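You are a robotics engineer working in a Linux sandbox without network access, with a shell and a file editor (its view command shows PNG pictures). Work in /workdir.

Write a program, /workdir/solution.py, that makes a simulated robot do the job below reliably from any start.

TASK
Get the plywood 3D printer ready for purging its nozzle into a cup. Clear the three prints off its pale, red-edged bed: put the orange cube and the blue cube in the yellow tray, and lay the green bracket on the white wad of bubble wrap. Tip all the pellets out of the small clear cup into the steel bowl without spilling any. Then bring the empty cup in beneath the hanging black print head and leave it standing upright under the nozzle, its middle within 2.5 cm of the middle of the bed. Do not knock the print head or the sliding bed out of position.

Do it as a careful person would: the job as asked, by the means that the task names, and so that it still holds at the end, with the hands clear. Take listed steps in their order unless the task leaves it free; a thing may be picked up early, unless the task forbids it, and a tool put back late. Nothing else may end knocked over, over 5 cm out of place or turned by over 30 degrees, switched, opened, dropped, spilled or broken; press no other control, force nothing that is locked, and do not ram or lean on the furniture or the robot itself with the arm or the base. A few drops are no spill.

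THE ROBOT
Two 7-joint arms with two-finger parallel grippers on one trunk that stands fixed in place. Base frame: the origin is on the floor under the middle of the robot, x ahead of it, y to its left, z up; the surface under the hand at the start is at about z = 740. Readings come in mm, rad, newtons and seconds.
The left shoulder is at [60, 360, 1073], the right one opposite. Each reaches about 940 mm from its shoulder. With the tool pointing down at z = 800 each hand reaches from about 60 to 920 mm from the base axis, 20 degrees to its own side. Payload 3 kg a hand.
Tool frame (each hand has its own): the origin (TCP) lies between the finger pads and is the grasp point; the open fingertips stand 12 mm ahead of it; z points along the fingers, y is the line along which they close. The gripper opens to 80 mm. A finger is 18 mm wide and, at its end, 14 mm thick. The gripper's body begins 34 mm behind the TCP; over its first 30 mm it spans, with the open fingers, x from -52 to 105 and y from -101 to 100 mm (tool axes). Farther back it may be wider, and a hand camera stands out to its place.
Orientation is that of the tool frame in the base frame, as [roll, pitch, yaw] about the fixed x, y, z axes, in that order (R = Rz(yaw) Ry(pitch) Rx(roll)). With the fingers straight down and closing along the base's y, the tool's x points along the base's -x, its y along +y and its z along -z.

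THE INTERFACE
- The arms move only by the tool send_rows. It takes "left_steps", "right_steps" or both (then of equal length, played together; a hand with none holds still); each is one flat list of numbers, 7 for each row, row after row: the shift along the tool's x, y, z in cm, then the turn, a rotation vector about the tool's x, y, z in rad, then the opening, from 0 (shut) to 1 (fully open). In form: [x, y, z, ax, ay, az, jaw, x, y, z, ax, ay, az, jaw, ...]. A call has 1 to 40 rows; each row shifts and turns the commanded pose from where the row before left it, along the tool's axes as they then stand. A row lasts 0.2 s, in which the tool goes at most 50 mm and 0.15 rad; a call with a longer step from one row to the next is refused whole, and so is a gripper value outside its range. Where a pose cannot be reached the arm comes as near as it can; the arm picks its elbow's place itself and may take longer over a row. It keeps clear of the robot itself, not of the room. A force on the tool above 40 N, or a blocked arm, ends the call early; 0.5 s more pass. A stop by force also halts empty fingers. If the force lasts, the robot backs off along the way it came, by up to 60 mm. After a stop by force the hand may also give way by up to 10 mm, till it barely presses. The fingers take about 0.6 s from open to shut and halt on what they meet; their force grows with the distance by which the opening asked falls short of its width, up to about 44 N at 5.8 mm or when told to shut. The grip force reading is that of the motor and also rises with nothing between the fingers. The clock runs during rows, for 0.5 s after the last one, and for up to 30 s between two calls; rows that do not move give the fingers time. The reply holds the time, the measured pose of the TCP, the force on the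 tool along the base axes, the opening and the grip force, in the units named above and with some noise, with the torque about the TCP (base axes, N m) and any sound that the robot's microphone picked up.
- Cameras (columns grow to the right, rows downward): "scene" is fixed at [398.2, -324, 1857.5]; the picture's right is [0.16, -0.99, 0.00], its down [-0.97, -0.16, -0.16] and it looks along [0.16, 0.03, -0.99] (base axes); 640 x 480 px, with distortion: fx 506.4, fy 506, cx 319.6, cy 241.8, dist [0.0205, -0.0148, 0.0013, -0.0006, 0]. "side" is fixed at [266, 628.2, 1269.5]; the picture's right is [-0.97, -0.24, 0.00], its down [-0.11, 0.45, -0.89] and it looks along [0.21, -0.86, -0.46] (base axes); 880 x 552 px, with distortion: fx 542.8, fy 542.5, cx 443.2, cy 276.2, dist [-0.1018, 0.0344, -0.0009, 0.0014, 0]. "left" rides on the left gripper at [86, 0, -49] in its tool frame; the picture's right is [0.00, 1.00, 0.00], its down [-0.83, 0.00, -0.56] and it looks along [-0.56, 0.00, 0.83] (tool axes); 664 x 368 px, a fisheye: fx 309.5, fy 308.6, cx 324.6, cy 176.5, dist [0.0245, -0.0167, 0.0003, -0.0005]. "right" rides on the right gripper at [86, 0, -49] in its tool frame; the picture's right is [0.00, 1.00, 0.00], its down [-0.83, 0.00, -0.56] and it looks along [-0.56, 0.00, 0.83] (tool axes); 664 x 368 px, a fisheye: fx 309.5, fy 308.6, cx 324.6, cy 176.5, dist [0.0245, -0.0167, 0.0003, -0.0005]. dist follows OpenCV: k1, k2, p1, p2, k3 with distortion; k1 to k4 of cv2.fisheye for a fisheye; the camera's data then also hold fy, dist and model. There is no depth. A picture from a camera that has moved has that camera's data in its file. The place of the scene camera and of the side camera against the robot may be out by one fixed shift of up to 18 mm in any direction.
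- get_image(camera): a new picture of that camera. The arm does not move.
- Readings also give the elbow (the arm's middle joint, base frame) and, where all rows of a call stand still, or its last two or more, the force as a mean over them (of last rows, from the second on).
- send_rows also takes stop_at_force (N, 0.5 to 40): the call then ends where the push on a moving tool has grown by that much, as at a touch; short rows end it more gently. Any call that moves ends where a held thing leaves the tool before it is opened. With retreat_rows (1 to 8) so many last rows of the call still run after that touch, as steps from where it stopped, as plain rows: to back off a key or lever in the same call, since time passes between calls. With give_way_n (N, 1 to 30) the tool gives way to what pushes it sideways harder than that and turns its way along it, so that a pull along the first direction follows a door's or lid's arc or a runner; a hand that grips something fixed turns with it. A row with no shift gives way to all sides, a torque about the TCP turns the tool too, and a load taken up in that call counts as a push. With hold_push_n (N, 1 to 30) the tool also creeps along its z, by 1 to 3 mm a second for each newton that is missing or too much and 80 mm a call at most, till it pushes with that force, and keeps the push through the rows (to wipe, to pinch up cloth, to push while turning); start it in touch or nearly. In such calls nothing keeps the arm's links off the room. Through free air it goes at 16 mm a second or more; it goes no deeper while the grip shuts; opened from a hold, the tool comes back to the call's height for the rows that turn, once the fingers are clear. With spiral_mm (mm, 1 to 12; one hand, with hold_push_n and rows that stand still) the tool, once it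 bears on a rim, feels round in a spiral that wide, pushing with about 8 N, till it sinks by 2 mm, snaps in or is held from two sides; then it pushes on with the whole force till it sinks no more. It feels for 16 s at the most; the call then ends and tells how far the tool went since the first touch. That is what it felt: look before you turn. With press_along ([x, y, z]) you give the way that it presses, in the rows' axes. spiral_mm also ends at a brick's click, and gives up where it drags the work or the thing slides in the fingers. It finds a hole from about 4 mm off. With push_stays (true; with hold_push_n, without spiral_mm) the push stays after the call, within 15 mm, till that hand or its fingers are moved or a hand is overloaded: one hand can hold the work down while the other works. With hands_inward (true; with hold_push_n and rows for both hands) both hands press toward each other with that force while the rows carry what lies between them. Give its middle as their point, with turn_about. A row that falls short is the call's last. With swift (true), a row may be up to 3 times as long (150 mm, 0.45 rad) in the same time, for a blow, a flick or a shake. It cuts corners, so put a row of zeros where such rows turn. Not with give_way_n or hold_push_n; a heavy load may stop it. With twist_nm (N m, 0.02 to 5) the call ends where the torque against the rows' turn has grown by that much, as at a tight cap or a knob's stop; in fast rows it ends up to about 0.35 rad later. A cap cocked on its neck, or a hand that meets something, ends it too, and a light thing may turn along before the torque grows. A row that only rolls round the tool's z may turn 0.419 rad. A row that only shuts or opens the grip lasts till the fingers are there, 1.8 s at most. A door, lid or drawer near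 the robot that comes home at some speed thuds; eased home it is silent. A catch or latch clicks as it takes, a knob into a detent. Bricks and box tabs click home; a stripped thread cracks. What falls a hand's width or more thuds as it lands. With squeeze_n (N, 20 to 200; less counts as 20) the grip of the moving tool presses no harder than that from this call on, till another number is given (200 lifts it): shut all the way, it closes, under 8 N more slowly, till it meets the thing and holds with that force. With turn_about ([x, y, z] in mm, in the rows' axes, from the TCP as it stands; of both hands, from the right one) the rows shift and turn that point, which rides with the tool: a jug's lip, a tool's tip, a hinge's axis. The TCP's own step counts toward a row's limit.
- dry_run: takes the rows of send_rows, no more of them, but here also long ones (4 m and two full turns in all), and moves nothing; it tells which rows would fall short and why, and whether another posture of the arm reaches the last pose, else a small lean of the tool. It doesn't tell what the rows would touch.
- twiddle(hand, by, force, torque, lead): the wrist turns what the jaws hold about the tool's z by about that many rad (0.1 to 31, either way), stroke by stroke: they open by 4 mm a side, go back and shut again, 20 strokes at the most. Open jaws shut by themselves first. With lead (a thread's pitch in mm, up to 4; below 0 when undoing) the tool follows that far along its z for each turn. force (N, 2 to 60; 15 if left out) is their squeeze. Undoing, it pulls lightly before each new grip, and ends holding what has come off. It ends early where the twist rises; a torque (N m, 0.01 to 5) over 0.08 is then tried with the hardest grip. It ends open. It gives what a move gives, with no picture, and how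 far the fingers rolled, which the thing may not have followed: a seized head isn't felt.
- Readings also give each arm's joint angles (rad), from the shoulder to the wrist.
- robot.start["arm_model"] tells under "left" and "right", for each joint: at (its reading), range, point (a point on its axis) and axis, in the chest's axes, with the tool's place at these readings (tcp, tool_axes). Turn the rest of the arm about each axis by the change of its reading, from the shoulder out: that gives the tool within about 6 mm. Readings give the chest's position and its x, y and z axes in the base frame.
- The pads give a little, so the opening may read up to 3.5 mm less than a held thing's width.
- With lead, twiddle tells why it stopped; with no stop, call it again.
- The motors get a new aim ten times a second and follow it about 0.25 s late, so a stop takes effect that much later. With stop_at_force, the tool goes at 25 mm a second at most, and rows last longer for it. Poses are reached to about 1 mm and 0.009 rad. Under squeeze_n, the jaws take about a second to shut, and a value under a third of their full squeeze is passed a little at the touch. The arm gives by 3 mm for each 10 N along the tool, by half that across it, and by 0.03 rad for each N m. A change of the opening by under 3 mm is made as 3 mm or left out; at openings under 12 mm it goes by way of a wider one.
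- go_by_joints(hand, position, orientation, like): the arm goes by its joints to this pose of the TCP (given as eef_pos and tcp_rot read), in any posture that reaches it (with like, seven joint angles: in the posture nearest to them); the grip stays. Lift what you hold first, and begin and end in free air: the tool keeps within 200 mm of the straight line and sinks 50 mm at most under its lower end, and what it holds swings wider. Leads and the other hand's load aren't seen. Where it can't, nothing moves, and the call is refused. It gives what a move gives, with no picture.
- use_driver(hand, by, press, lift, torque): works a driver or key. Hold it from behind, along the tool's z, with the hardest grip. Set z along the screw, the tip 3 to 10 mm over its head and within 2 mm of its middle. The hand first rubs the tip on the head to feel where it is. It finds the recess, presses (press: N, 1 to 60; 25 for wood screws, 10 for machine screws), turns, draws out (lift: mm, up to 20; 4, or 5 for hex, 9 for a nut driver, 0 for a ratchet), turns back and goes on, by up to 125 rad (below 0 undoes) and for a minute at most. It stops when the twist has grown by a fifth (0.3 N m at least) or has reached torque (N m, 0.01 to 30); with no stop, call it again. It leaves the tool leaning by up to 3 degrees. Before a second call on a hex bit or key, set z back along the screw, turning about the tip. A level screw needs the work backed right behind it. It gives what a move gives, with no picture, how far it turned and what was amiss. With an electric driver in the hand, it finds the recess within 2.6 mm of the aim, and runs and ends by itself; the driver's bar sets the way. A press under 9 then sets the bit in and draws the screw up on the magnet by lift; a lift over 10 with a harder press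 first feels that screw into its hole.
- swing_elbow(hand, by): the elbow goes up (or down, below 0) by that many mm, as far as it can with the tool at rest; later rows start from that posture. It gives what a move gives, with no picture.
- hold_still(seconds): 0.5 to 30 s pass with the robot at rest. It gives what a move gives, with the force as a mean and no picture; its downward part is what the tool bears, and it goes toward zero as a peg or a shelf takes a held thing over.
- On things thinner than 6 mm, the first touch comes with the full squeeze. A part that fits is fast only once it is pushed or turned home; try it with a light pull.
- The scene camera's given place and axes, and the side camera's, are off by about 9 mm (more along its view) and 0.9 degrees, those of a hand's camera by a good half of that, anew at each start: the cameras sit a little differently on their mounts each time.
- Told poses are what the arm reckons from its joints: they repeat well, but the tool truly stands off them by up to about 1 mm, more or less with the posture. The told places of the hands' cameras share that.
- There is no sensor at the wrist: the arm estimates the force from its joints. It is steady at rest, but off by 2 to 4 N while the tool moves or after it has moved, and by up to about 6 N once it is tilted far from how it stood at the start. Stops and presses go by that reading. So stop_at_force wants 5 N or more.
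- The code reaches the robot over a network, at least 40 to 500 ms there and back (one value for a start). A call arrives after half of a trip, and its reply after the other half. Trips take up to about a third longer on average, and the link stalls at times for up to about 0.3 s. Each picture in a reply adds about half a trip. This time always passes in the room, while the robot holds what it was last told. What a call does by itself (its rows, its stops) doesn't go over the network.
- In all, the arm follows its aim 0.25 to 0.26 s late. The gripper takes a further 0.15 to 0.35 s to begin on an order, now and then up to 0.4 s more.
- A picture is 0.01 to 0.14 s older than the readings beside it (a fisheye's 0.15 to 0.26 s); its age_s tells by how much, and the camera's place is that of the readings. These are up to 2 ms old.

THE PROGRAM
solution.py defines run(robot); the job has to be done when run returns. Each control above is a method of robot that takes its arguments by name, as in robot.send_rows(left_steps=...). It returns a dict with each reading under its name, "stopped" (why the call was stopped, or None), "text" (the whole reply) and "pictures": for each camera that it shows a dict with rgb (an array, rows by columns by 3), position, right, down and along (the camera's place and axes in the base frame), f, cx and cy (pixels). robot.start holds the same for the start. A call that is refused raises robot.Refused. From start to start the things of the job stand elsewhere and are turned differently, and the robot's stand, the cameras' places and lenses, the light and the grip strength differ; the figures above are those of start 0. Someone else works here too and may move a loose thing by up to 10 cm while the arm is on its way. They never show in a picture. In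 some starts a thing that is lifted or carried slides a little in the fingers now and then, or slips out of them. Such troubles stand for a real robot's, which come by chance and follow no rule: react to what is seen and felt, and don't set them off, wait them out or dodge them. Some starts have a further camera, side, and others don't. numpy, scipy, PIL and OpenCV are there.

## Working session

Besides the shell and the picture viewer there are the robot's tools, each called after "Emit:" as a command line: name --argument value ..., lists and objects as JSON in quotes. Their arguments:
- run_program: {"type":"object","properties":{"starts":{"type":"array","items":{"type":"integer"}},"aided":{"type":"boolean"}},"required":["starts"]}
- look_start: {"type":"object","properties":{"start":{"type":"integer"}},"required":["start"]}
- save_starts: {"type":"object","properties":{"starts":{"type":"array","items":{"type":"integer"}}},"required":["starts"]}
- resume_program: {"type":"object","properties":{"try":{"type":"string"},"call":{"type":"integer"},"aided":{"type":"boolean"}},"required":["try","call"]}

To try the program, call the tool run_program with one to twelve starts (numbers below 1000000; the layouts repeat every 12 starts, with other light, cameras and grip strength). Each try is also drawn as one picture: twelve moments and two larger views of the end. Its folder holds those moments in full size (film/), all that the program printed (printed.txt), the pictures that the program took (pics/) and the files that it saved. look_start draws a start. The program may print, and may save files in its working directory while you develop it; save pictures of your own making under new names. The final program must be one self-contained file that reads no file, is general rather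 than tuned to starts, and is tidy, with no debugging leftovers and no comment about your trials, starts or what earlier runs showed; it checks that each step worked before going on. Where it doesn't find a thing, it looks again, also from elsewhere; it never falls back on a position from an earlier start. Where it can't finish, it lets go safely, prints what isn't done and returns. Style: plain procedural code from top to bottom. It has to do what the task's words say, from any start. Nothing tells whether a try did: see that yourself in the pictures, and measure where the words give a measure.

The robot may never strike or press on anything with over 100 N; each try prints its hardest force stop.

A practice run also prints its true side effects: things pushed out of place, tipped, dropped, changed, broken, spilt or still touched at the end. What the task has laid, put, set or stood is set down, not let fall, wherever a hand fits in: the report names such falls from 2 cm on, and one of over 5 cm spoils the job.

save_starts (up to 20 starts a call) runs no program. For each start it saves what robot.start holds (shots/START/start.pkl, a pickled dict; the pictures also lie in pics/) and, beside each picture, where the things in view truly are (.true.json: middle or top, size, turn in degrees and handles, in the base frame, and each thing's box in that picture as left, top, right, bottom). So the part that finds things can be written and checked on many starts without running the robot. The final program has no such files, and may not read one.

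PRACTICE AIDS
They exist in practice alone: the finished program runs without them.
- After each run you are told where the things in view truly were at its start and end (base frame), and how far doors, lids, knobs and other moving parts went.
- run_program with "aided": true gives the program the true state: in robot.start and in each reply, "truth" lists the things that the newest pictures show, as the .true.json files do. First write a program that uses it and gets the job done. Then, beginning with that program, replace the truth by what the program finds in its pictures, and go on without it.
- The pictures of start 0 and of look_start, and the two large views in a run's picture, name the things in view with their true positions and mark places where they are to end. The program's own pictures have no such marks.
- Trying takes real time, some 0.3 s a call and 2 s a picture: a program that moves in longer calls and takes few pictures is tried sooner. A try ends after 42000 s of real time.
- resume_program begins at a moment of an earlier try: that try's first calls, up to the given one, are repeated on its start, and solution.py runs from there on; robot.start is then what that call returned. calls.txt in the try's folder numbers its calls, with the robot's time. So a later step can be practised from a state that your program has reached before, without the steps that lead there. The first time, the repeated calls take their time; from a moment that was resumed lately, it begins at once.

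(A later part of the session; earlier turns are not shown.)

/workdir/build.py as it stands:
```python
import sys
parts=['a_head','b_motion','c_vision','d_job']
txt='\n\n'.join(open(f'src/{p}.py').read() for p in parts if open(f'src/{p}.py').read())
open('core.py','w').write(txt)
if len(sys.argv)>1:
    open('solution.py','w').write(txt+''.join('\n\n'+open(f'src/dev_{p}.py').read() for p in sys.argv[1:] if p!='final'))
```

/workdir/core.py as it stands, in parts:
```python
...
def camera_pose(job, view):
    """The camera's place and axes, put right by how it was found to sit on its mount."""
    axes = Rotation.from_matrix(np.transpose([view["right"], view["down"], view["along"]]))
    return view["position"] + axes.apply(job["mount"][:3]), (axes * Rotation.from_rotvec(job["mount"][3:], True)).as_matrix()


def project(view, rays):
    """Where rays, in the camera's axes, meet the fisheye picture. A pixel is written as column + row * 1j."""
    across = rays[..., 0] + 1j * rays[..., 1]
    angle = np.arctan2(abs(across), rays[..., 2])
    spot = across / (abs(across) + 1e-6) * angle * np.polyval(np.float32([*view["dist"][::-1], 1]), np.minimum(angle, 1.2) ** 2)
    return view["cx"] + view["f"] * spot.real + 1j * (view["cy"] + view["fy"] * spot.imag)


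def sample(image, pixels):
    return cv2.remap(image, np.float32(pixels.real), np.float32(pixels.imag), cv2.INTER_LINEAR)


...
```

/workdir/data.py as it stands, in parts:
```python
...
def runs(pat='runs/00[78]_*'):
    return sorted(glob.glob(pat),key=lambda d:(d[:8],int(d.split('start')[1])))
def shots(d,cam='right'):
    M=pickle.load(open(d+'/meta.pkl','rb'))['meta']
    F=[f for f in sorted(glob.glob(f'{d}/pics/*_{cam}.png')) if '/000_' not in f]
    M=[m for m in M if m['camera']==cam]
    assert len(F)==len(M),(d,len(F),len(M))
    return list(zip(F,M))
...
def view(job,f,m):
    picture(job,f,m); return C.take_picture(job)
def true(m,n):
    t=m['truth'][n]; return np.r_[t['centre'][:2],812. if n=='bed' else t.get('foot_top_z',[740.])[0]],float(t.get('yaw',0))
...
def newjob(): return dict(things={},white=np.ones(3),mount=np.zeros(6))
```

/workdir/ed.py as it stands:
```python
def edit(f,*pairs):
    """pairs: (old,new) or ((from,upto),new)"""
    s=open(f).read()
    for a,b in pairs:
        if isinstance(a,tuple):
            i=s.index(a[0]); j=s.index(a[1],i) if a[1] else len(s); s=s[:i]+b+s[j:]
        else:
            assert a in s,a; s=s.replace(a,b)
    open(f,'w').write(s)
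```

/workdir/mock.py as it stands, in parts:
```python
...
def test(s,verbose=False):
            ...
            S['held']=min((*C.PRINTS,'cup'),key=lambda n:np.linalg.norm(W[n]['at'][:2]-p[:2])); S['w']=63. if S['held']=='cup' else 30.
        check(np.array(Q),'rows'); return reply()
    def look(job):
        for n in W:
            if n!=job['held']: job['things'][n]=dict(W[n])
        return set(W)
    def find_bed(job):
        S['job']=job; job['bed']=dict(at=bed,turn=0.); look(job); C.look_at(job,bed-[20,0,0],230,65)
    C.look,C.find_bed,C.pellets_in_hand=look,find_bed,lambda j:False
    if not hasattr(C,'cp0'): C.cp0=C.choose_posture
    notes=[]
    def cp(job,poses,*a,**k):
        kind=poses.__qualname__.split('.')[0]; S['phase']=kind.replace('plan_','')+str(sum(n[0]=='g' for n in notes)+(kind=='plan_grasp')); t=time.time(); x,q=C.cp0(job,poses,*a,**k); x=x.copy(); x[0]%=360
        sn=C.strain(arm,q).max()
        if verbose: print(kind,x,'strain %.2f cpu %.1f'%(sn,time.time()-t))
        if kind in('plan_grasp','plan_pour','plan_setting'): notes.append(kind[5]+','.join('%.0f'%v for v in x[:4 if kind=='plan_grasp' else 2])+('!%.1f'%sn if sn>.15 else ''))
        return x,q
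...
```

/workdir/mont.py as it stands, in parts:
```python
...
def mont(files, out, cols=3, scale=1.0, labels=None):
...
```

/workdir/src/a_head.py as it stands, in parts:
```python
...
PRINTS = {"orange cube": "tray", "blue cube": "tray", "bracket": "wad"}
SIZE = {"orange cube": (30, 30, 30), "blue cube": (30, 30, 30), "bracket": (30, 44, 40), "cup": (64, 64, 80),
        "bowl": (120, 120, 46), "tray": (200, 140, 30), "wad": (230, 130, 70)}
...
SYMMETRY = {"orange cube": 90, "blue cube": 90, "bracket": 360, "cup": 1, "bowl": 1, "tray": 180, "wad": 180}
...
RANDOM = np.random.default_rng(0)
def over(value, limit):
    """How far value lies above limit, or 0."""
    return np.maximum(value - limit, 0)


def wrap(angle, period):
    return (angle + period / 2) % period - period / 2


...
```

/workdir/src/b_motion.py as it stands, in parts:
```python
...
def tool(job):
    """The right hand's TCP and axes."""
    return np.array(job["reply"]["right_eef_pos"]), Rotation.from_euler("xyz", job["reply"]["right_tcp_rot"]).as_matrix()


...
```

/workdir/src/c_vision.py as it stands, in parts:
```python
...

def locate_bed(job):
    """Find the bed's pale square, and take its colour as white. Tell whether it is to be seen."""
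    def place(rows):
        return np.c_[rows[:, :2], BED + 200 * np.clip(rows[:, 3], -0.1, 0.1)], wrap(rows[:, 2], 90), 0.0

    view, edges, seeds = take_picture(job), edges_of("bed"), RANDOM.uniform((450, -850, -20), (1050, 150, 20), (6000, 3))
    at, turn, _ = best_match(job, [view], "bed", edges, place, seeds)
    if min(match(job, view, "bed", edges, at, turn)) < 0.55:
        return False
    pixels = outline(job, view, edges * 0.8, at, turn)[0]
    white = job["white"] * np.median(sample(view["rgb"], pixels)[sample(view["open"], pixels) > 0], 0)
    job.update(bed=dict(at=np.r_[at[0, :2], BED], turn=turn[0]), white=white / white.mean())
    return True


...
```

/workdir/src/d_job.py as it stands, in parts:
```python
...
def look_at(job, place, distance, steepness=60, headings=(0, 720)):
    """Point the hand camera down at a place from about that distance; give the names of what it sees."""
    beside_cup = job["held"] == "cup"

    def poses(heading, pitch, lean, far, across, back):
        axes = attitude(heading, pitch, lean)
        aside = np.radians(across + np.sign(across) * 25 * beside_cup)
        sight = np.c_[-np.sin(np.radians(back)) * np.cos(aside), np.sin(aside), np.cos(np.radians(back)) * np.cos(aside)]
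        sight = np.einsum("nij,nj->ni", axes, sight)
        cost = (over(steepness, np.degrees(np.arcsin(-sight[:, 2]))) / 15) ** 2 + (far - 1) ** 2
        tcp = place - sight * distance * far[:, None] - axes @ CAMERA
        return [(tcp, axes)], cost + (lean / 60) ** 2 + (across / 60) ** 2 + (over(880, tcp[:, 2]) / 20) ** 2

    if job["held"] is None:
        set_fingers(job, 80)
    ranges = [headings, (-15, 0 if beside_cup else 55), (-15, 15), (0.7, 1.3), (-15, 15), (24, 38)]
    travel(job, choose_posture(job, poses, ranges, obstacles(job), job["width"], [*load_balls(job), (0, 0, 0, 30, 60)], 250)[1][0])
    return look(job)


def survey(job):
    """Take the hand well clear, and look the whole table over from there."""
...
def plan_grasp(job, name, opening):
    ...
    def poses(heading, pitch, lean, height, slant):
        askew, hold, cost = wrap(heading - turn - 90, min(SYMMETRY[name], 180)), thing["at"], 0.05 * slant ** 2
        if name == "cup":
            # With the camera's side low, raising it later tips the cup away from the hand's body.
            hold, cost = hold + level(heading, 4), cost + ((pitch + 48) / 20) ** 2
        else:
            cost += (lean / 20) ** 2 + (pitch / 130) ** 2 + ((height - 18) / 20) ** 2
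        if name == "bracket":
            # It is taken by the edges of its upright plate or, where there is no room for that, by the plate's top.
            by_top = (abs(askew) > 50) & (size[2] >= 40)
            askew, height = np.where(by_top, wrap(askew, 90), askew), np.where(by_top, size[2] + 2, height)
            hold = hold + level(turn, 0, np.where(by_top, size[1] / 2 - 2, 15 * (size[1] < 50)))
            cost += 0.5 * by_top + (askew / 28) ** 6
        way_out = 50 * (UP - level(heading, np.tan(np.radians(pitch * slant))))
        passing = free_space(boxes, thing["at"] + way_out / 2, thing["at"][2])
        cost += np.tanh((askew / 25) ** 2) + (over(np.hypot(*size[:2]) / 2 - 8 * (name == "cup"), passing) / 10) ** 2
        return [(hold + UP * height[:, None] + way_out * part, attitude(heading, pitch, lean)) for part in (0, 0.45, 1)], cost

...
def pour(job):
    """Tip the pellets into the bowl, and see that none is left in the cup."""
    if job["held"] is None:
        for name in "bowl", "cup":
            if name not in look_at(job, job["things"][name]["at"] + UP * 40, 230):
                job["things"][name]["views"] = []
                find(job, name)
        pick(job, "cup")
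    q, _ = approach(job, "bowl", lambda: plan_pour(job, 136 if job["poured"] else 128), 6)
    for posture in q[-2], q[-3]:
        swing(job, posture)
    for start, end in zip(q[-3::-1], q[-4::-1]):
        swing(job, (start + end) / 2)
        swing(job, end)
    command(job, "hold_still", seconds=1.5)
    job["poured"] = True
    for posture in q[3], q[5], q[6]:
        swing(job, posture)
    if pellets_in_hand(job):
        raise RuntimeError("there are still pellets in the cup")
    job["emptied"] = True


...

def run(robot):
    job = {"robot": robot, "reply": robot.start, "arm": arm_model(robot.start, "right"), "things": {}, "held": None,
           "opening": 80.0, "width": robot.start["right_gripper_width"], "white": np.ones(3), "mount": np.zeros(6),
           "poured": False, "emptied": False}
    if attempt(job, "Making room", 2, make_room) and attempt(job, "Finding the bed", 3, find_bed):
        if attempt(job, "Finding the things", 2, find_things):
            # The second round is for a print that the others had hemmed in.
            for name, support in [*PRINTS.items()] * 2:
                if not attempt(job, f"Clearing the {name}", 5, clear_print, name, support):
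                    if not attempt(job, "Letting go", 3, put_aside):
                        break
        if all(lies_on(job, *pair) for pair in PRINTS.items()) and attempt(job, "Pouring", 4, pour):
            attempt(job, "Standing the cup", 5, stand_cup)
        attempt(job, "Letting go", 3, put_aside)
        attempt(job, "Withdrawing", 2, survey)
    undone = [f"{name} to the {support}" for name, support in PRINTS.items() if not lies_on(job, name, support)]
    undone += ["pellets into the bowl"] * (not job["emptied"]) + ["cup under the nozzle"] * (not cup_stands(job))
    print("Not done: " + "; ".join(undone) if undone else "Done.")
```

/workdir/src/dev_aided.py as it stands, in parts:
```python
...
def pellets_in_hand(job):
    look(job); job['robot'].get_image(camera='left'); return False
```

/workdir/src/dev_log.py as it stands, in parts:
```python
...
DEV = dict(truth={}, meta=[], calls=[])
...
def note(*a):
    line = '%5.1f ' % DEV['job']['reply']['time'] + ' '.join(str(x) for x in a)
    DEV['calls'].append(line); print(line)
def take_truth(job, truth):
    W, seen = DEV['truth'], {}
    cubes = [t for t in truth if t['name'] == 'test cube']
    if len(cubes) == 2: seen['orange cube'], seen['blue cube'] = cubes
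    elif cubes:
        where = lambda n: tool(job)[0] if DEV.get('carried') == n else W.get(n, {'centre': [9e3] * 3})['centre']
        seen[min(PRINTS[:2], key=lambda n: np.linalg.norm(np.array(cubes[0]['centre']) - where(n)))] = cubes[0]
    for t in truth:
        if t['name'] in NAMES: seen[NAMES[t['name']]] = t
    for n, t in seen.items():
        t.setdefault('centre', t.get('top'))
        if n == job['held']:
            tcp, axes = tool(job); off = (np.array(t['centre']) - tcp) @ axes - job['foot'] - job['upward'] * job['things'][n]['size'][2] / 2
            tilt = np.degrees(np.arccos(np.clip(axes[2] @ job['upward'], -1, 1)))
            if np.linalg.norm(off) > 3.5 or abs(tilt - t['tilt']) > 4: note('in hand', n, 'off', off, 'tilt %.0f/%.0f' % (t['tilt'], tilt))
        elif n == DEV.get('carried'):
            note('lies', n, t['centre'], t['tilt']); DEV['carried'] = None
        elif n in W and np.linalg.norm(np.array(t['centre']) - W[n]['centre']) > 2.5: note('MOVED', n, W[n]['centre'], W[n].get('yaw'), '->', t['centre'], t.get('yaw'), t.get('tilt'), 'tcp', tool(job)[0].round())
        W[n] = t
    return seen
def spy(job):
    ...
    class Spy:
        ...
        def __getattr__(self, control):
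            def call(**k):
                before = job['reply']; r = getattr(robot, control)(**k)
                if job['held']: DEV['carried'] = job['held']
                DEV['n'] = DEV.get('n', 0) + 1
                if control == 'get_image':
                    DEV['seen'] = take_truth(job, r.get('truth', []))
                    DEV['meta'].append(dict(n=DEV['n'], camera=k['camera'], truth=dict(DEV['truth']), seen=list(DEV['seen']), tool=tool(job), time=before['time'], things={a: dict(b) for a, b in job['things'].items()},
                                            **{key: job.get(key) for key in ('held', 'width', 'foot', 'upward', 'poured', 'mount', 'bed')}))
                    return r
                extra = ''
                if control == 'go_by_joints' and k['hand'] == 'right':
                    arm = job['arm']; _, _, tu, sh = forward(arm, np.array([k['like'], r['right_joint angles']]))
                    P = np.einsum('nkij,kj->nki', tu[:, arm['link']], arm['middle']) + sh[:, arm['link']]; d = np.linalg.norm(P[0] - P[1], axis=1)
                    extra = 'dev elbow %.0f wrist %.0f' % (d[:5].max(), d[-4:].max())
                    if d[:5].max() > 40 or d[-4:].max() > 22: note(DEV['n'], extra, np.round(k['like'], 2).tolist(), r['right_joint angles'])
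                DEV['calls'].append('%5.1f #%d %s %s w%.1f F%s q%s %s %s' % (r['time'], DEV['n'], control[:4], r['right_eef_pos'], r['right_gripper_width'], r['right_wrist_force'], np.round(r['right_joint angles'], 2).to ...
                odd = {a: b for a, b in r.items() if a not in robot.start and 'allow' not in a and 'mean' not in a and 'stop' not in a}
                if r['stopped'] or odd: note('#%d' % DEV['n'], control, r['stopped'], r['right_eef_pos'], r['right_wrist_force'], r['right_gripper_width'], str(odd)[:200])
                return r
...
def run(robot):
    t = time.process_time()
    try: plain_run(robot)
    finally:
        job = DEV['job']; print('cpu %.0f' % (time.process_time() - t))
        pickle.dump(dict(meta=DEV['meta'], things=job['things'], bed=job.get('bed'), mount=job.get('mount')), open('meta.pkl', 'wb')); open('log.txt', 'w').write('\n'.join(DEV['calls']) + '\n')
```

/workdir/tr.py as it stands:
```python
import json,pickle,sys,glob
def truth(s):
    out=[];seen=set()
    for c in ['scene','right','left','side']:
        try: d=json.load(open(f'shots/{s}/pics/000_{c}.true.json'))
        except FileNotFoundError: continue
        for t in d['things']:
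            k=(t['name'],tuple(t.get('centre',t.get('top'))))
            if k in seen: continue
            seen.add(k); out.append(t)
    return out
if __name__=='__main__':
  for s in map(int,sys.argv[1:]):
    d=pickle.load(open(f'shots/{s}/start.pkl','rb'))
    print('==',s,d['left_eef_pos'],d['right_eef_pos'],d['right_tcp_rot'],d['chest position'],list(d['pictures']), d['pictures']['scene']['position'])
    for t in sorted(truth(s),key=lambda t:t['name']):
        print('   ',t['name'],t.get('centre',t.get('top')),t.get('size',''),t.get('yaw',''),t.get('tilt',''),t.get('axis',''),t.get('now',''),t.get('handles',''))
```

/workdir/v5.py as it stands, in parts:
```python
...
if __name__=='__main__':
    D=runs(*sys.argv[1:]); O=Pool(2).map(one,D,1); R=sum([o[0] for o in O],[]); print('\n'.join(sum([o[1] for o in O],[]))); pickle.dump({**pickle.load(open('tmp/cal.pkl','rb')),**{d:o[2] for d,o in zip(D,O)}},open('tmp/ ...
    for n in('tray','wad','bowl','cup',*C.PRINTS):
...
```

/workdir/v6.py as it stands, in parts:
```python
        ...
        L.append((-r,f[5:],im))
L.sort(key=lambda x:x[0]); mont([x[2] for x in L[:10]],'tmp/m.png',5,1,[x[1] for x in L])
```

```bash
cd /workdir; (python3 mock.py 0 5 > tmp/a.txt 2>&1 &  python3 mock.py 6 11 > tmp/b.txt 2>&1; wait); cat tmp/a.txt tmp/b.txt | cut -c1-260
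```

```text
== 0 Done.
  calls 139 sim 217 cpu 8 g312,39,-2,22 s5,-2 g171,-29,-0,21 s216,3 g274,-0,1,19 s58,-5 g59,-47,0,64 p247,3 s151,0 
    []
== 1 Done.
  calls 120 sim 197 cpu 9 g77,6,1,21 s171,0 g48,16,0,18 s161,-1 g1,53,4,22 s141,-4 g18,-48,0,64 p242,2!0.2 s138,0 
    [':rows:desk 0.50']
== 2 Done.
  calls 132 sim 218 cpu 12 g343,35,3,19 s22,0 g283,38,2,22 s11,-10 g2,55,3,18 s212,-0 g62,-47,0,64 p207,2 s149,0 
    []
== 3 Done.
  calls 126 sim 208 cpu 9 g174,-29,-4,25 s272,2 g152,-17,-0,19 s198,0 g358,44,-1,20 s190,2 g43,-48,0,64 p231,0!0.3 s145,0 
    [':rows:desk 0.03']
== 4 Done.
  calls 126 sim 210 cpu 11 g293,46,-3,22 s172,-3 g146,-23,-4,21 s13,1 g156,-29,-1,18 s3,-4 g51,-48,0,64 p328,5 s149,0 
    ['pour4:go:thing8 0.48', 'pour4:go:thing8 0.46']
== 5 Done.
  calls 119 sim 195 cpu 11 g179,-27,2,23 s274,1 g353,35,-3,23 s334,-8 g296,31,-1,19 s189,5 g68,-47,0,64 p281,3 s145,0 
    [':rows:desk 0.52']
== 6 Done.
  calls 120 sim 198 cpu 10 g12,37,-3,17 s358,-2 g320,19,-1,22 s3,-0 g284,12,0,19 s201,5 g333,-48,0,64 p262,3 s149,0 
    [':rows:desk 0.19', 'grasp1:rows:wire1 0.38', 'grasp1:rows:wire1 0.48', 'grasp1:rows:wire1 0.39']
== 7 Done.
  calls 127 sim 205 cpu 15 g174,-18,3,18 s288,2 g324,41,1,17 s329,-14 g28,59,7,29 s191,-5 g107,-48,0,64 p251,0!0.2 s146,0 
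    [':rows:desk 0.44']
== 8 Done.
  calls 131 sim 218 cpu 10 g355,42,-4,21 s209,-1 g4,33,-6,21 s326,-4 g284,13,1,19 s179,5 g40,-49,0,64 p236,3 s135,0 
    []
== 9 Done.
  calls 113 sim 195 cpu 10 g268,13,-1,22 s333,1 g31,34,4,20 s204,-6 g213,-8,-0,20 s21,-5!0.4 g316,-47,0,64 p220,13!0.2 s147,0 
    []
== 10 Done.
  calls 128 sim 212 cpu 10 g31,31,0,21 s79,1 g283,12,1,19 s29,0 g59,8,0,19 s199,5!0.2 g338,-46,0,64 p255,2 s145,0 
    []
== 11 Done.
  calls 126 sim 215 cpu 10 g158,-24,0,21 s294,-1 g302,41,-1,23 s131,-8 g181,-3,1,17 s120,-5!0.9 g41,-47,0,64 p253,2!0.3 s136,0 
    ['setting3:go:desk 0.46', 'setting3:rows:desk 0.46', 'setting3:rows:desk 0.06', 'setting3:rows:desk 0.09', 'look_at3:go:desk 0.09']
```

```bash
cd /workdir; cat > v7.py <<'E'
from data import *; import cv2,sys; from mont import mont
cal=pickle.load(open('tmp/cal.pkl','rb')); L=[];lab=[]
for d in runs(*sys.argv[1:]):
    job={**newjob(),**cal[d]}; o=[]
    for f,m in shots(d):
        if m['held']!='cup': continue
        v=view(job,f,m); (eye,axes),(tcp,hand)=C.camera_pose(job,v),C.tool(job)
        tint=np.log(v['rgb']+20)@np.float32([-.5,1,-.5]); sp=abs(cv2.GaussianBlur(tint,(0,0),4)-cv2.GaussianBlur(tint,(0,0),10))
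        g=C.RANDOM.normal(size=(3000,3)); g*=(C.RANDOM.uniform(0,1,(3000,1))**.33/np.linalg.norm(g,axis=1,keepdims=True)); up=job['upward']; g=23*g-14*np.outer(g@up,up)
        px=C.project(v,((job['foot']+up*12+g)@hand.T+tcp-eye)@axes); s=C.sample(sp,px)
        at=true(m,'bowl')[0]; pb=C.project(v,(at+g*[1.2,1.2,0]+[0,0,6]-eye)@axes); sb=C.sample(abs(tint-cv2.GaussianBlur(tint,(0,0),8)),pb)
        o.append('%s %s bowl %.0f'%(m['poured'],np.round(1000*np.percentile(s,[50,90,99]),1),1000*np.percentile(sb,80)))
        im=np.uint8(np.clip(sp*20000,0,255))[...,None].repeat(3,2); cv2.polylines(im,[cv2.convexHull(np.int32(np.c_[px.real,px.imag]))],True,(0,0,255)); L.append(np.vstack([np.uint8(v['rgb'].clip(0,255))[70:200,220:440,::-1],im[70:200,220:440]])); lab.append(f[9:-10].replace('pics/',''))
    print(d,o)
mont(L[:16],'tmp/m.png',8,1,lab)
E
rm -f tmp/m.png; python3 v7.py
```

```text
runs/007_start0 ['False [ 5.8 13.2 20.4] bowl 6', 'True [0.5 1.3 3.3] bowl 144']
runs/007_start4 []
runs/007_start8 ['False [ 5.5 12.8 19.6] bowl 5', 'True [0.5 1.2 2.2] bowl 155']
runs/007_start10 ['False [ 6.5 17.4 24.5] bowl 7', 'True [0.5 1.3 2.8] bowl 153']
runs/008_start13 ['False [ 3.5 11.7 16.1] bowl 3', 'True [0.4 0.9 1.6] bowl 122']
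runs/008_start14 []
runs/008_start15 ['False [ 3.1 10.  15.1] bowl 7', 'True [0.5 1.3 2.1] bowl 140']
runs/008_start17 ['False [ 6.2 13.3 17.6] bowl 8', 'True [0.5 2.  4.9] bowl 149']
runs/008_start18 ['False [ 3.5 11.3 17.2] bowl 5', 'True [0.3 1.1 3. ] bowl 153']
runs/008_start19 []
runs/008_start21 ['False [ 3.7 10.4 15.9] bowl 6', 'True [0.5 1.2 2. ] bowl 144']
runs/008_start23 []
```

View /workdir/tmp/m.png

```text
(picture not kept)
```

```bash
cd /workdir; python3 - <<'E'
from ed import edit
edit('src/c_vision.py',('def locate_bed','''def flecks(job, middle, radius):
    """How strongly the newest picture is flecked with green and purple within a ball, as it is by pellets."""
    view, (eye, axes) = job["view"], camera_pose(job, job["view"])
    tint, points = np.log(view["rgb"] + 20) @ np.float32([-50, 100, -50]), RANDOM.uniform(-1, 1, (4000, 3))
    rays = middle + radius * points[np.linalg.norm(points, axis=1) < 1] - eye
    flecked = abs(cv2.GaussianBlur(tint, (0, 0), 4) - cv2.GaussianBlur(tint, (0, 0), 10))
    return np.percentile(sample(flecked, project(view, rays @ axes)), 92)


def locate_bed'''))
edit('src/d_job.py',('''    if pellets_in_hand(job):
''','''    look(job)
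    tcp, axes = tool(job)
    if flecks(job, tcp + axes @ (job["foot"] + 18 * job["upward"]), 19) > 0.45:
'''),("            cost += 0.5 * by_top + (askew / 28) ** 6\n","""            # A slanted hand spares the arm a tight fold at the wad, which lies close to the shoulder.
            cost += 0.5 * by_top + (askew / 28) ** 6 + 0.3 * over(1, abs(pitch) / 28)
"""))
edit('src/dev_log.py',("things={a: dict(b) for a, b in job['things'].items()}","things=bare(job)"),("things=job['things'],","things=bare(job),"),("PRINTS[:2]","list(PRINTS)[:2]"),
("def take_truth","def bare(job): return {a: dict(b, views=len(b['views'])) for a, b in job['things'].items()}\ndef take_truth"),
("- job['foot'] - job['upward']","- job['foot'] + 7 * (n == 'bracket') * np.cross(job['upward'], job['facing']) - job['upward']"),
("                DEV['calls'].append('%5.1f #%d","                if control != 'hold_still': DEV['calls'].append('%5.1f #%d"),
("def run(robot):","""plain_locate, plain_flecks, plain_calibrate = locate, flecks, calibrate
def locate(job, view, name):
    job['last fit'] = None; old = job['things'].get(name); th = plain_locate(job, view, name); lf = job['last fit']
    if lf and (th or lf[3][0] > .5 and lf[4][0] > .5):
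        line = '      #%d %s %s %s %.0f %s fit %.2f/%.2f' % (DEV['n'], 'saw' if th else 'no', name, (lf[0] - job['bed']['at'] * (1, 1, 0)).round(), wrap(lf[1], 360), '' if lf[2] == SIZE[name] else np.array(lf[2]), lf[3][0], lf[4][0])
        t = DEV['seen'].get(name); loud = th and old and np.linalg.norm(th['at'] - old['at']) > 15
        if t:
            e = lf[0] - np.r_[t['centre'][:2], t.get('foot_top_z', [740])[0]]; a = wrap(lf[1] - t['yaw'], SYMMETRY[name]); line += ' err %s %.0f' % (e.round(), a)
            loud = loud or th and (np.linalg.norm(e) > 9 or abs(a) > 15)
        DEV['calls'].append(line)
        if loud: print(line)
    return th
def flecks(job, *a):
    v = plain_flecks(job, *a); note('flecks %.2f' % v); return v
def calibrate(job, views):
    plain_calibrate(job, views)
    if len(views) == 3: note('bed', job['bed']['at'], '%.1f' % job['bed']['turn'], job['mount'])
def run(robot):"""))
edit('mock.py',("C.look,C.find_bed,C.pellets_in_hand=look,find_bed,lambda j:False","C.look,C.locate_bed,C.calibrate,C.flecks=look,find_bed,lambda *a:0,lambda *a:0"),("look(job); C.look_at(job,bed-[20,0,0],230,65)","job['view']=0; return True"))
E
python3 build.py log; python3 mock.py 9 11 | cut -c1-250
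```

```text
== 9 Done.
  calls 135 sim 224 cpu 11 g87,-12,-1,19 s296,-0 g214,-30,2,23 s350,0 g214,-28,-0,19 s6,-5 g317,-49,0,64 p232,15 s143,0 
    ['pour4:go:carton 0.50', 'pour4:go:carton 0.50']
== 10 Done.
  calls 127 sim 207 cpu 8 g32,32,-2,23 s103,-1 g193,-14,-0,22 s260,0 g58,28,1,21 s193,4 g2,-47,0,64 p254,2 s149,0 
    []
== 11 Done.
  calls 134 sim 221 cpu 11 g157,-22,-0,18 s292,-0 g304,42,-3,22 s245,-8 g180,-5,3,25 s354,-5!0.6 g39,-49,0,64 p256,2!0.4 s138,0 
    []
```

Emit:
run_program --starts '[14,19,23,4]' --aided true

```text
start 14: the program ran to its end; ended at 295 s after 183 calls; force stops 0; side effects: none; picture: runs/009_start14/film.png
truly, at the start (base frame, mm): test cube middle [726.0, -316.0, 827.0], turned -112.0 degrees; kitting tray floor top [470.0, 180.0, 743.0], turned 0.0 degrees; test cube middle [722.0, -486.0, 827.0], turned -168.0 degrees; printed bracket middle [788.0, -364.0, 832.0], turned -5.0 degrees; wad of bubble wrap middle [337.0, -434.0, 775.0], turned -98.0 degrees; pellet cup middle [460.0, -167.0, 780.0], turned -34.0 degrees; sorting bowl middle [359.0, 35.0, 763.0], turned 91.0 degrees; plywood printer bed middle [745.0, -405.0, 804.0], slid to 60.0 (shut -60.0, open 60.0); small carton middle [471.0, -312.0, 782.0], turned -90.0 degrees; plywood printer print head middle [726.0, -405.0, 1132.0], slid to 0.0 (shut -120.0, open 120.0); packed sleeping bag middle [885.0, 50.0, 1103.0], turned -90.0 degrees; plywood printer power switch middle [789.0, -233.0, 1034.0], turned to -0.0 degrees (shut 0.0, open 50.0); plywood printer gantry middle [759.0, -410.0, 1130.0], slid to 240.0 (shut 0.0, open 250.0); ear muffs middle [535.0, -573.0, 809.0], turned -20.0 degrees; camping carton middle [845.0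, 70.0, 849.0], turned -90.0 degrees; kitting tray middle [470.0, 180.0, 755.0], turned 0.0 degrees
truly, at the end (base frame, mm): test cube middle [469.0, 178.0, 759.0], turned -90.0 degrees; kitting tray floor top [470.0, 180.0, 743.0], turned 0.0 degrees; test cube middle [521.0, 176.0, 759.0], turned -169.0 degrees; printed bracket middle [329.0, -429.0, 826.0], turned -153.0 degrees; wad of bubble wrap middle [337.0, -434.0, 775.0], turned -98.0 degrees; pellet cup middle [738.0, -406.0, 852.0], turned 49.0 degrees; sorting bowl middle [359.0, 35.0, 763.0], turned 91.0 degrees; plywood printer bed middle [745.0, -405.0, 804.0], slid to 60.0 (shut -60.0, open 60.0); small carton middle [471.0, -312.0, 782.0], turned -90.0 degrees; plywood printer power switch middle [789.0, -233.0, 1034.0], turned to -0.0 degrees (shut 0.0, open 50.0); plywood printer print head middle [726.0, -405.0, 1132.0], slid to 0.0 (shut -120.0, open 120.0); plywood printer gantry middle [759.0, -410.0, 1130.0], slid to 240.0 (shut 0.0, open 250.0)
truly, parts that move: plywood printer bed slides from -60 (shut) to 60 (open) mm: 60 at the start, 60 to 60 on the way, 60 at the end; plywood printer print head slides from -120 (shut) to 120 (open) mm: 0 at the start, 0 to 0 on the way, 0 at the end; plywood printer power switch turns from 0 (shut) to 50 (open) degrees: -0 at the start, -0 to -0 on the way, -0 at the end; plywood printer gantry slides from 0 (shut) to 250 (open) mm: 240 at the start, 240 to 240 on the way, 240 at the end; bike desk slides from 0 (shut) to 100 (open) mm: -0 at the start, -0 to -0 on the way, -0 at the end; enclosure left door turns from 0 (shut) to 120 (open) degrees: 41 at the start, 41 to 41 on the way, 41 at the end; bike desk clamp knob turns from 0 (shut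) to 180 (open) degrees: 180 at the start, 180 to 180 on the way, 180 at the end
      #8 saw orange cube [-16.  88. 812.] -111  fit 0.94/1.00 err [  2. -10.   0.] 1
      #8 saw blue cube [-20. -85. 812.] -79  fit 0.98/1.00 err [  1. -13.   0.] -1
      #8 saw bracket [ 46.  40. 812.] -11  fit 0.89/1.00 err [  1. -10.   0.] -6
      #14 saw orange cube [-22. 104. 812.] 158  fit 0.97/1.00 err [-5.  6. -0.] 0
      #14 saw blue cube [-27. -71. 812.] -168  fit 1.00/1.00 err [-6.  1.  0.] -0
 33.4 bed [ 744.2 -406.4  812. ] -0.4 [ 5.1 -1.4  5.3 -0.2  0.4  0.3]
 90.4 lies orange cube [469.0, 178.0, 759.0] 0
135.6 lies blue cube [521.0, 176.0, 759.0] 0
174.2 in hand bracket off [ 2.3 -1.5  3.6] tilt 1/1
185.8 lies bracket [329.0, -429.0, 826.0] 6
259.4 flecks 0.14
285.2 lies cup [738.0, -406.0, 852.0] 0
Done.
cpu 48

start 19: the program ran to its end; ended at 354 s after 199 calls; force stops 0; side effects: cube tipped; picture: runs/009_start19/film.png
truly, at the start (base frame, mm): test cube middle [736.0, -517.0, 827.0], turned 89.0 degrees; kitting tray floor top [471.0, 156.0, 743.0], turned 14.0 degrees; test cube middle [787.0, -460.0, 827.0], turned -37.0 degrees; printed bracket middle [759.0, -295.0, 832.0], turned -60.0 degrees; wad of bubble wrap middle [337.0, -434.0, 775.0], turned -98.0 degrees; pellet cup middle [378.0, -221.0, 780.0], turned 113.0 degrees; sorting bowl middle [419.0, -32.0, 763.0], turned 81.0 degrees; plywood printer bed middle [745.0, -405.0, 804.0], slid to 60.0 (shut -60.0, open 60.0); bike load selector dial middle [236.0, -541.0, 1100.0], turned to 0.0 degrees (shut 0.0, open 120.0); bike desk middle [128.0, -700.0, 1136.0], slid to -0.0 (shut 0.0, open 100.0); kitting tray middle [471.0, 156.0, 755.0], turned 14.0 degrees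; plywood printer power switch middle [789.0, -233.0, 1034.0], turned to -0.0 degrees (shut 0.0, open 50.0); packed sleeping bag middle [885.0, 50.0, 1103.0], turned -90.0 degrees; small carton middle [471.0, -312.0, 782.0], turned -90.0 degrees; filament feed tube middle [536.0, -729.0, 1250.0]; plywood printer print head middle [726.0, -405.0, 1132.0], slid to 0.0 (shut -120.0, open 120.0)
truly, at the end (base frame, mm): test cube middle [487.0, 158.0, 759.0], turned -153.0 degrees; kitting tray floor top [471.0, 156.0, 743.0], turned 14.0 degrees; test cube middle [421.0, 142.0, 759.0], turned 15.0 degrees; printed bracket middle [342.0, -431.0, 827.0], turned 98.0 degrees; wad of bubble wrap middle [337.0, -433.0, 775.0], turned -98.0 degrees; pellet cup middle [741.0, -406.0, 852.0], turned 144.0 degrees; sorting bowl middle [419.0, -32.0, 763.0], turned 81.0 degrees; plywood printer bed middle [745.0, -405.0, 804.0], slid to 60.0 (shut -60.0, open 60.0); small carton middle [471.0, -312.0, 782.0], turned -90.0 degrees; plywood printer power switch middle [789.0, -233.0, 1034.0], turned to -0.0 degrees (shut 0.0, open 50.0); plywood printer print head middle [726.0, -405.0, 1132.0], slid to 0.0 (shut -120.0, open 120.0); plywood printer gantry middle [759.0, -410.0, 1130.0], slid to 240.0 (shut 0.0, open 250.0); bike load selector dial middle [236.0, -541.0, 1100.0], turned to 0.0 degrees (shut 0.0, open 120.0)
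truly, parts that move: plywood printer bed slides from -60 (shut) to 60 (open) mm: 60 at the start, 60 to 60 on the way, 60 at the end; bike load selector dial turns from 0 (shut) to 120 (open) degrees: 0 at the start, 0 to 0 on the way, 0 at the end; bike desk slides from 0 (shut) to 100 (open) mm: -0 at the start, -0 to -0 on the way, -0 at the end; plywood printer power switch turns from 0 (shut) to 50 (open) degrees: -0 at the start, -0 to -0 on the way, -0 at the end; plywood printer print head slides from -120 (shut) to 120 (open) mm: 0 at the start, 0 to 0 on the way, 0 at the end; bike desk clamp knob turns from 0 (shut) to 180 (open) degrees: 180 at the start, 180 to 180 on the way, 180 at the end; plywood printer gantry slides from 0 (shut) to 250 (open) mm: 240 at the start, 240 to 240 on the way, 240 at the end; plywood printer home button slides from 0 (shut) to 3 (open) mm: -0 at the start, -0 to -0 on the way, -0 at the end
      #8 saw tray [-275.  566.  740.] 14  fit 0.84/1.00 err [-6.  7.  0.] -0
      #8 saw orange cube [   2. -122.  812.] -86  fit 0.86/1.00 err [ 5. -8.  0.] 5
      #13 saw bowl [-329.  376.  740.] 10  fit 0.78/0.31 err [-9.  6.  0.] 0
 35.2 bed [ 744.3 -404.4  812. ] -0.2 [ 0.6 -0.3  9.9 -0.1 -0.1  0.4]
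 63.9 #38 send_rows stopped in row 7 (right hand): the held thing left the tool; the commanded pose is now the measured one [733.5, -493.0, 884.3] [-1.4, 1.0, 1.3] 0.0 {}
Clearing the orange cube: the orange cube slipped out of the fingers.
 73.7 lies orange cube [725.0, -500.0, 827.0] 90
      #43 saw orange cube [-20. -96. 812.] -51  fit 0.97/1.00 err [-1. -0. -0.] -0
 81.3 MOVED orange cube [725.0, -500.0, 827.0] -141.0 -> [716.0, -412.0, 827.0] -108.0 90 tcp [ 711. -484.  880.]
      #52 saw orange cube [-29.  -7. 812.] 128  fit 0.98/1.00 err [-0.  1.  0.] -34
      #57 saw orange cube [-29.  -7. 812.] 128  fit 0.97/1.00 err [-1.  1. -0.] -34
122.3 in hand orange cube off [ 1.4 -0.9 -0.1] tilt 92/2
135.0 lies orange cube [487.0, 157.0, 759.0] 90
      #76 saw orange cube [-259.  562.  743.] -167  fit 0.96/1.00 err [-1.  0. -1.] 16
      #95 saw orange cube [-258.  561.  743.] -166  fit 0.89/1.00 err [-1. -0. -1.] 17
179.1 lies blue cube [421.0, 142.0, 759.0] 0
230.9 lies bracket [342.0, -431.0, 827.0] 6
314.0 flecks 0.11
343.1 lies cup [741.0, -406.0, 852.0] 0
Done.
cpu 62

start 23: the program ran to its end; ended at 338 s after 186 calls; force stops 0; side effects: none; picture: runs/009_start23/film.png
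truly, at the start (base frame, mm): test cube middle [663.0, -473.0, 827.0], turned 67.0 degrees; kitting tray floor top [397.0, 147.0, 743.0], turned -174.0 degrees; test cube middle [676.0, -549.0, 827.0], turned 124.0 degrees; printed bracket middle [578.0, -509.0, 832.0], turned -95.0 degrees; wad of bubble wrap middle [287.0, -484.0, 775.0], turned -98.0 degrees; pellet cup middle [349.0, -216.0, 780.0], turned -105.0 degrees; sorting bowl middle [406.0, -38.0, 763.0], turned -128.0 degrees; plywood printer bed middle [695.0, -455.0, 804.0], slid to 60.0 (shut -60.0, open 60.0); plywood printer print head middle [676.0, -455.0, 1132.0], slid to 0.0 (shut -120.0, open 120.0); plywood printer gantry middle [709.0, -460.0, 1130.0], slid to 240.0 (shut 0.0, open 250.0); filament feed tube middle [486.0, -779.0, 1250.0]; ear muffs middle [485.0, -623.0, 809.0], turned -20.0 degrees; plywood printer power switch middle [739.0, -283.0, 1034.0], turned to -0.0 degrees (shut 0.0, open 50.0); small carton middle [421.0, -362.0, 782.0], turned -90.0 degrees; enclosure left door middle [362.0, -859.0, 964.0], turned to 41.0 degrees (shut 0.0, open 120.0); safety glasses middle [549.0, -900.0, 1262.0], turned -20.0 degrees
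truly, at the end (base frame, mm): test cube middle [399.0, 150.0, 759.0], turned -13.0 degrees; kitting tray floor top [397.0, 147.0, 743.0], turned -174.0 degrees; test cube middle [345.0, 143.0, 759.0], turned -174.0 degrees; printed bracket middle [280.0, -469.0, 826.0], turned -165.0 degrees; wad of bubble wrap middle [287.0, -483.0, 775.0], turned -98.0 degrees; pellet cup middle [691.0, -455.0, 852.0], turned -15.0 degrees; sorting bowl middle [406.0, -38.0, 763.0], turned -128.0 degrees; plywood printer bed middle [695.0, -455.0, 804.0], slid to 60.0 (shut -60.0, open 60.0); small carton middle [421.0, -362.0, 782.0], turned -90.0 degrees; plywood printer power switch middle [739.0, -283.0, 1034.0], turned to -0.0 degrees (shut 0.0, open 50.0); plywood printer print head middle [676.0, -455.0, 1132.0], slid to 0.0 (shut -120.0, open 120.0); plywood printer gantry middle [709.0, -460.0, 1130.0], slid to 240.0 (shut 0.0, open 250.0)
truly, parts that move: plywood printer bed slides from -60 (shut) to 60 (open) mm: 60 at the start, 60 to 60 on the way, 60 at the end; plywood printer print head slides from -120 (shut) to 120 (open) mm: 0 at the start, 0 to 0 on the way, 0 at the end; plywood printer gantry slides from 0 (shut) to 250 (open) mm: 240 at the start, 240 to 240 on the way, 240 at the end; plywood printer power switch turns from 0 (shut) to 50 (open) degrees: -0 at the start, -0 to -0 on the way, -0 at the end; enclosure left door turns from 0 (shut) to 120 (open) degrees: 41 at the start, 41 to 41 on the way, 41 at the end; bike desk clamp knob turns from 0 (shut) to 180 (open) degrees: 180 at the start, 180 to 180 on the way, 180 at the end; bike desk steady screw turns from 0 (shut) to 180 (open) degrees: 180 at the start, 180 to 180 on the way, 180 at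 the end
      #8 saw orange cube [-24. -23. 812.] -22  fit 0.97/1.00 err [ 11. -12.   0.] 1
      #8 saw blue cube [  -9. -102.  812.] 34  fit 0.95/1.00 err [ 13. -14.   0.] 0
      #8 saw bracket [-110.  -61.  812.] -94  fit 0.96/1.00 err [ 10. -13.   0.] 1
      #14 saw orange cube [-42. -12. 812.] -112  fit 0.98/1.00 err [-7. -0. -0.] 1
      #14 saw blue cube [-28. -90. 812.] -55  fit 1.00/0.87 err [-6. -2. -0.] 1
      #14 saw bracket [-129.  -50.  812.] -95  fit 0.69/1.00 err [-9. -2. -0.] 0
 39.3 bed [ 695.6 -454.7  812. ] 0.2 [ 4.5 -5.3  4.   0.   0.3  0.3]
 99.1 lies orange cube [399.0, 150.0, 759.0] 0
112.1 MOVED blue cube [676.0, -549.0, 827.0] 124.0 -> [766.0, -559.0, 827.0] 123.0 0 tcp [ 654. -516.  880.]
      #61 saw blue cube [  71. -104.  812.] -147  fit 0.99/1.00 err [1. 1. 0.] 0
162.7 lies blue cube [345.0, 143.0, 759.0] 0
210.3 lies bracket [280.0, -469.0, 826.0] 6
293.1 flecks 0.16
325.4 lies cup [691.0, -455.0, 852.0] 0
Done.
cpu 49

start 4: the program ran to its end; ended at 287 s after 181 calls; force stops 0; side effects: none; picture: runs/009_start4/film.png
truly, at the start (base frame, mm): test cube middle [697.0, -522.0, 827.0], turned 120.0 degrees; kitting tray floor top [362.0, 189.0, 743.0], turned 8.0 degrees; test cube middle [716.0, -421.0, 827.0], turned -35.0 degrees; printed bracket middle [738.0, -337.0, 832.0], turned 154.0 degrees; wad of bubble wrap middle [337.0, -434.0, 775.0], turned -98.0 degrees; pellet cup middle [337.0, -1.0, 780.0], turned 36.0 degrees; sorting bowl middle [470.0, -31.0, 763.0], turned 74.0 degrees; plywood printer bed middle [745.0, -405.0, 804.0], slid to 60.0 (shut -60.0, open 60.0); filament feed tube middle [536.0, -729.0, 1250.0]; bike load selector dial middle [236.0, -541.0, 1100.0],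 turned to 0.0 degrees (shut 0.0, open 120.0); plywood printer print head middle [726.0, -405.0, 1132.0], slid to 0.0 (shut -120.0, open 120.0); plywood printer gantry middle [759.0, -410.0, 1130.0], slid to 240.0 (shut 0.0, open 250.0); enclosure left door middle [412.0, -809.0, 964.0], turned to 41.0 degrees (shut 0.0, open 120.0); kitting tray middle [362.0, 189.0, 755.0], turned 8.0 degrees; ear muffs middle [535.0, -573.0, 809.0], turned -20.0 degrees; safety glasses middle [599.0, -850.0, 1262.0], turned -20.0 degrees
truly, at the end (base frame, mm): test cube middle [366.0, 189.0, 759.0], turned -161.0 degrees; kitting tray floor top [362.0, 189.0, 743.0], turned 8.0 degrees; test cube middle [314.0, 185.0, 759.0], turned 22.0 degrees; printed bracket middle [306.0, -436.0, 824.0], turned -85.0 degrees; wad of bubble wrap middle [337.0, -434.0, 775.0], turned -98.0 degrees; pellet cup middle [743.0, -406.0, 852.0], turned 136.0 degrees; sorting bowl middle [470.0, -31.0, 763.0], turned 74.0 degrees; plywood printer bed middle [745.0, -405.0, 804.0], slid to 60.0 (shut -60.0, open 60.0); small carton middle [471.0, -312.0, 782.0], turned -90.0 degrees; plywood printer power switch middle [789.0, -233.0, 1034.0], turned to -0.0 degrees (shut 0.0, open 50.0); plywood printer print head middle [726.0, -405.0, 1132.0], slid to 0.0 (shut -120.0, open 120.0); plywood printer gantry middle [759.0, -410.0, 1130.0], slid to 240.0 (shut 0.0, open 250.0); bike load selector dial middle [236.0, -541.0, 1100.0], turned to 0.0 degrees (shut 0.0, open 120.0)
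truly, parts that move: plywood printer bed slides from -60 (shut) to 60 (open) mm: 60 at the start, 60 to 60 on the way, 60 at the end; bike load selector dial turns from 0 (shut) to 120 (open) degrees: 0 at the start, 0 to 0 on the way, 0 at the end; plywood printer print head slides from -120 (shut) to 120 (open) mm: 0 at the start, 0 to 0 on the way, 0 at the end; plywood printer gantry slides from 0 (shut) to 250 (open) mm: 240 at the start, 240 to 240 on the way, 240 at the end; enclosure left door turns from 0 (shut) to 120 (open) degrees: 41 at the start, 41 to 41 on the way, 41 at the end; bike desk slides from 0 (shut) to 100 (open) mm: -0 at the start, -0 to -0 on the way, -0 at the end; plywood printer power switch turns from 0 (shut) to 50 (open) degrees: -0 at the start, -0 to -0 on the way, -0 at the end; bike desk clamp knob turns from 0 (shut) to 180 (open) degrees: 180 at the start, 180 to 180 on the way, 180 at the end
      #13 saw bowl [-273.  357.  740.] 7  fit 0.92/0.57 err [  8. -13.   0.] 0
 28.9 bed [ 745.1 -404.6  812. ] -0.1 [-0.9 -1.8 -8.3 -0.1 -0.2 -0. ]
      #26 saw bowl [-275.  374.  740.] -47  fit 0.93/1.00 err [-0.  0.  0.] 0
 74.9 lies orange cube [366.0, 189.0, 759.0] 0
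 87.0 MOVED bracket [738.0, -337.0, 832.0] 154.0 -> [647.0, -302.0, 832.0] 154.0 0 tcp [ 714. -419.  884.]
117.4 lies blue cube [314.0, 185.0, 759.0] 0
      #91 saw bracket [-98. 103. 812.] 155  fit 0.97/1.00 err [ 0. -0. -0.] 1
173.1 lies bracket [306.0, -436.0, 824.0] 6
      #118 saw bracket [-438.  -30.  807.] -85  fit 0.66/1.00 err [1. 2. 6.] -0
249.9 flecks 0.12
278.6 lies cup [743.0, -406.0, 852.0] 0
Done.
cpu 48
```

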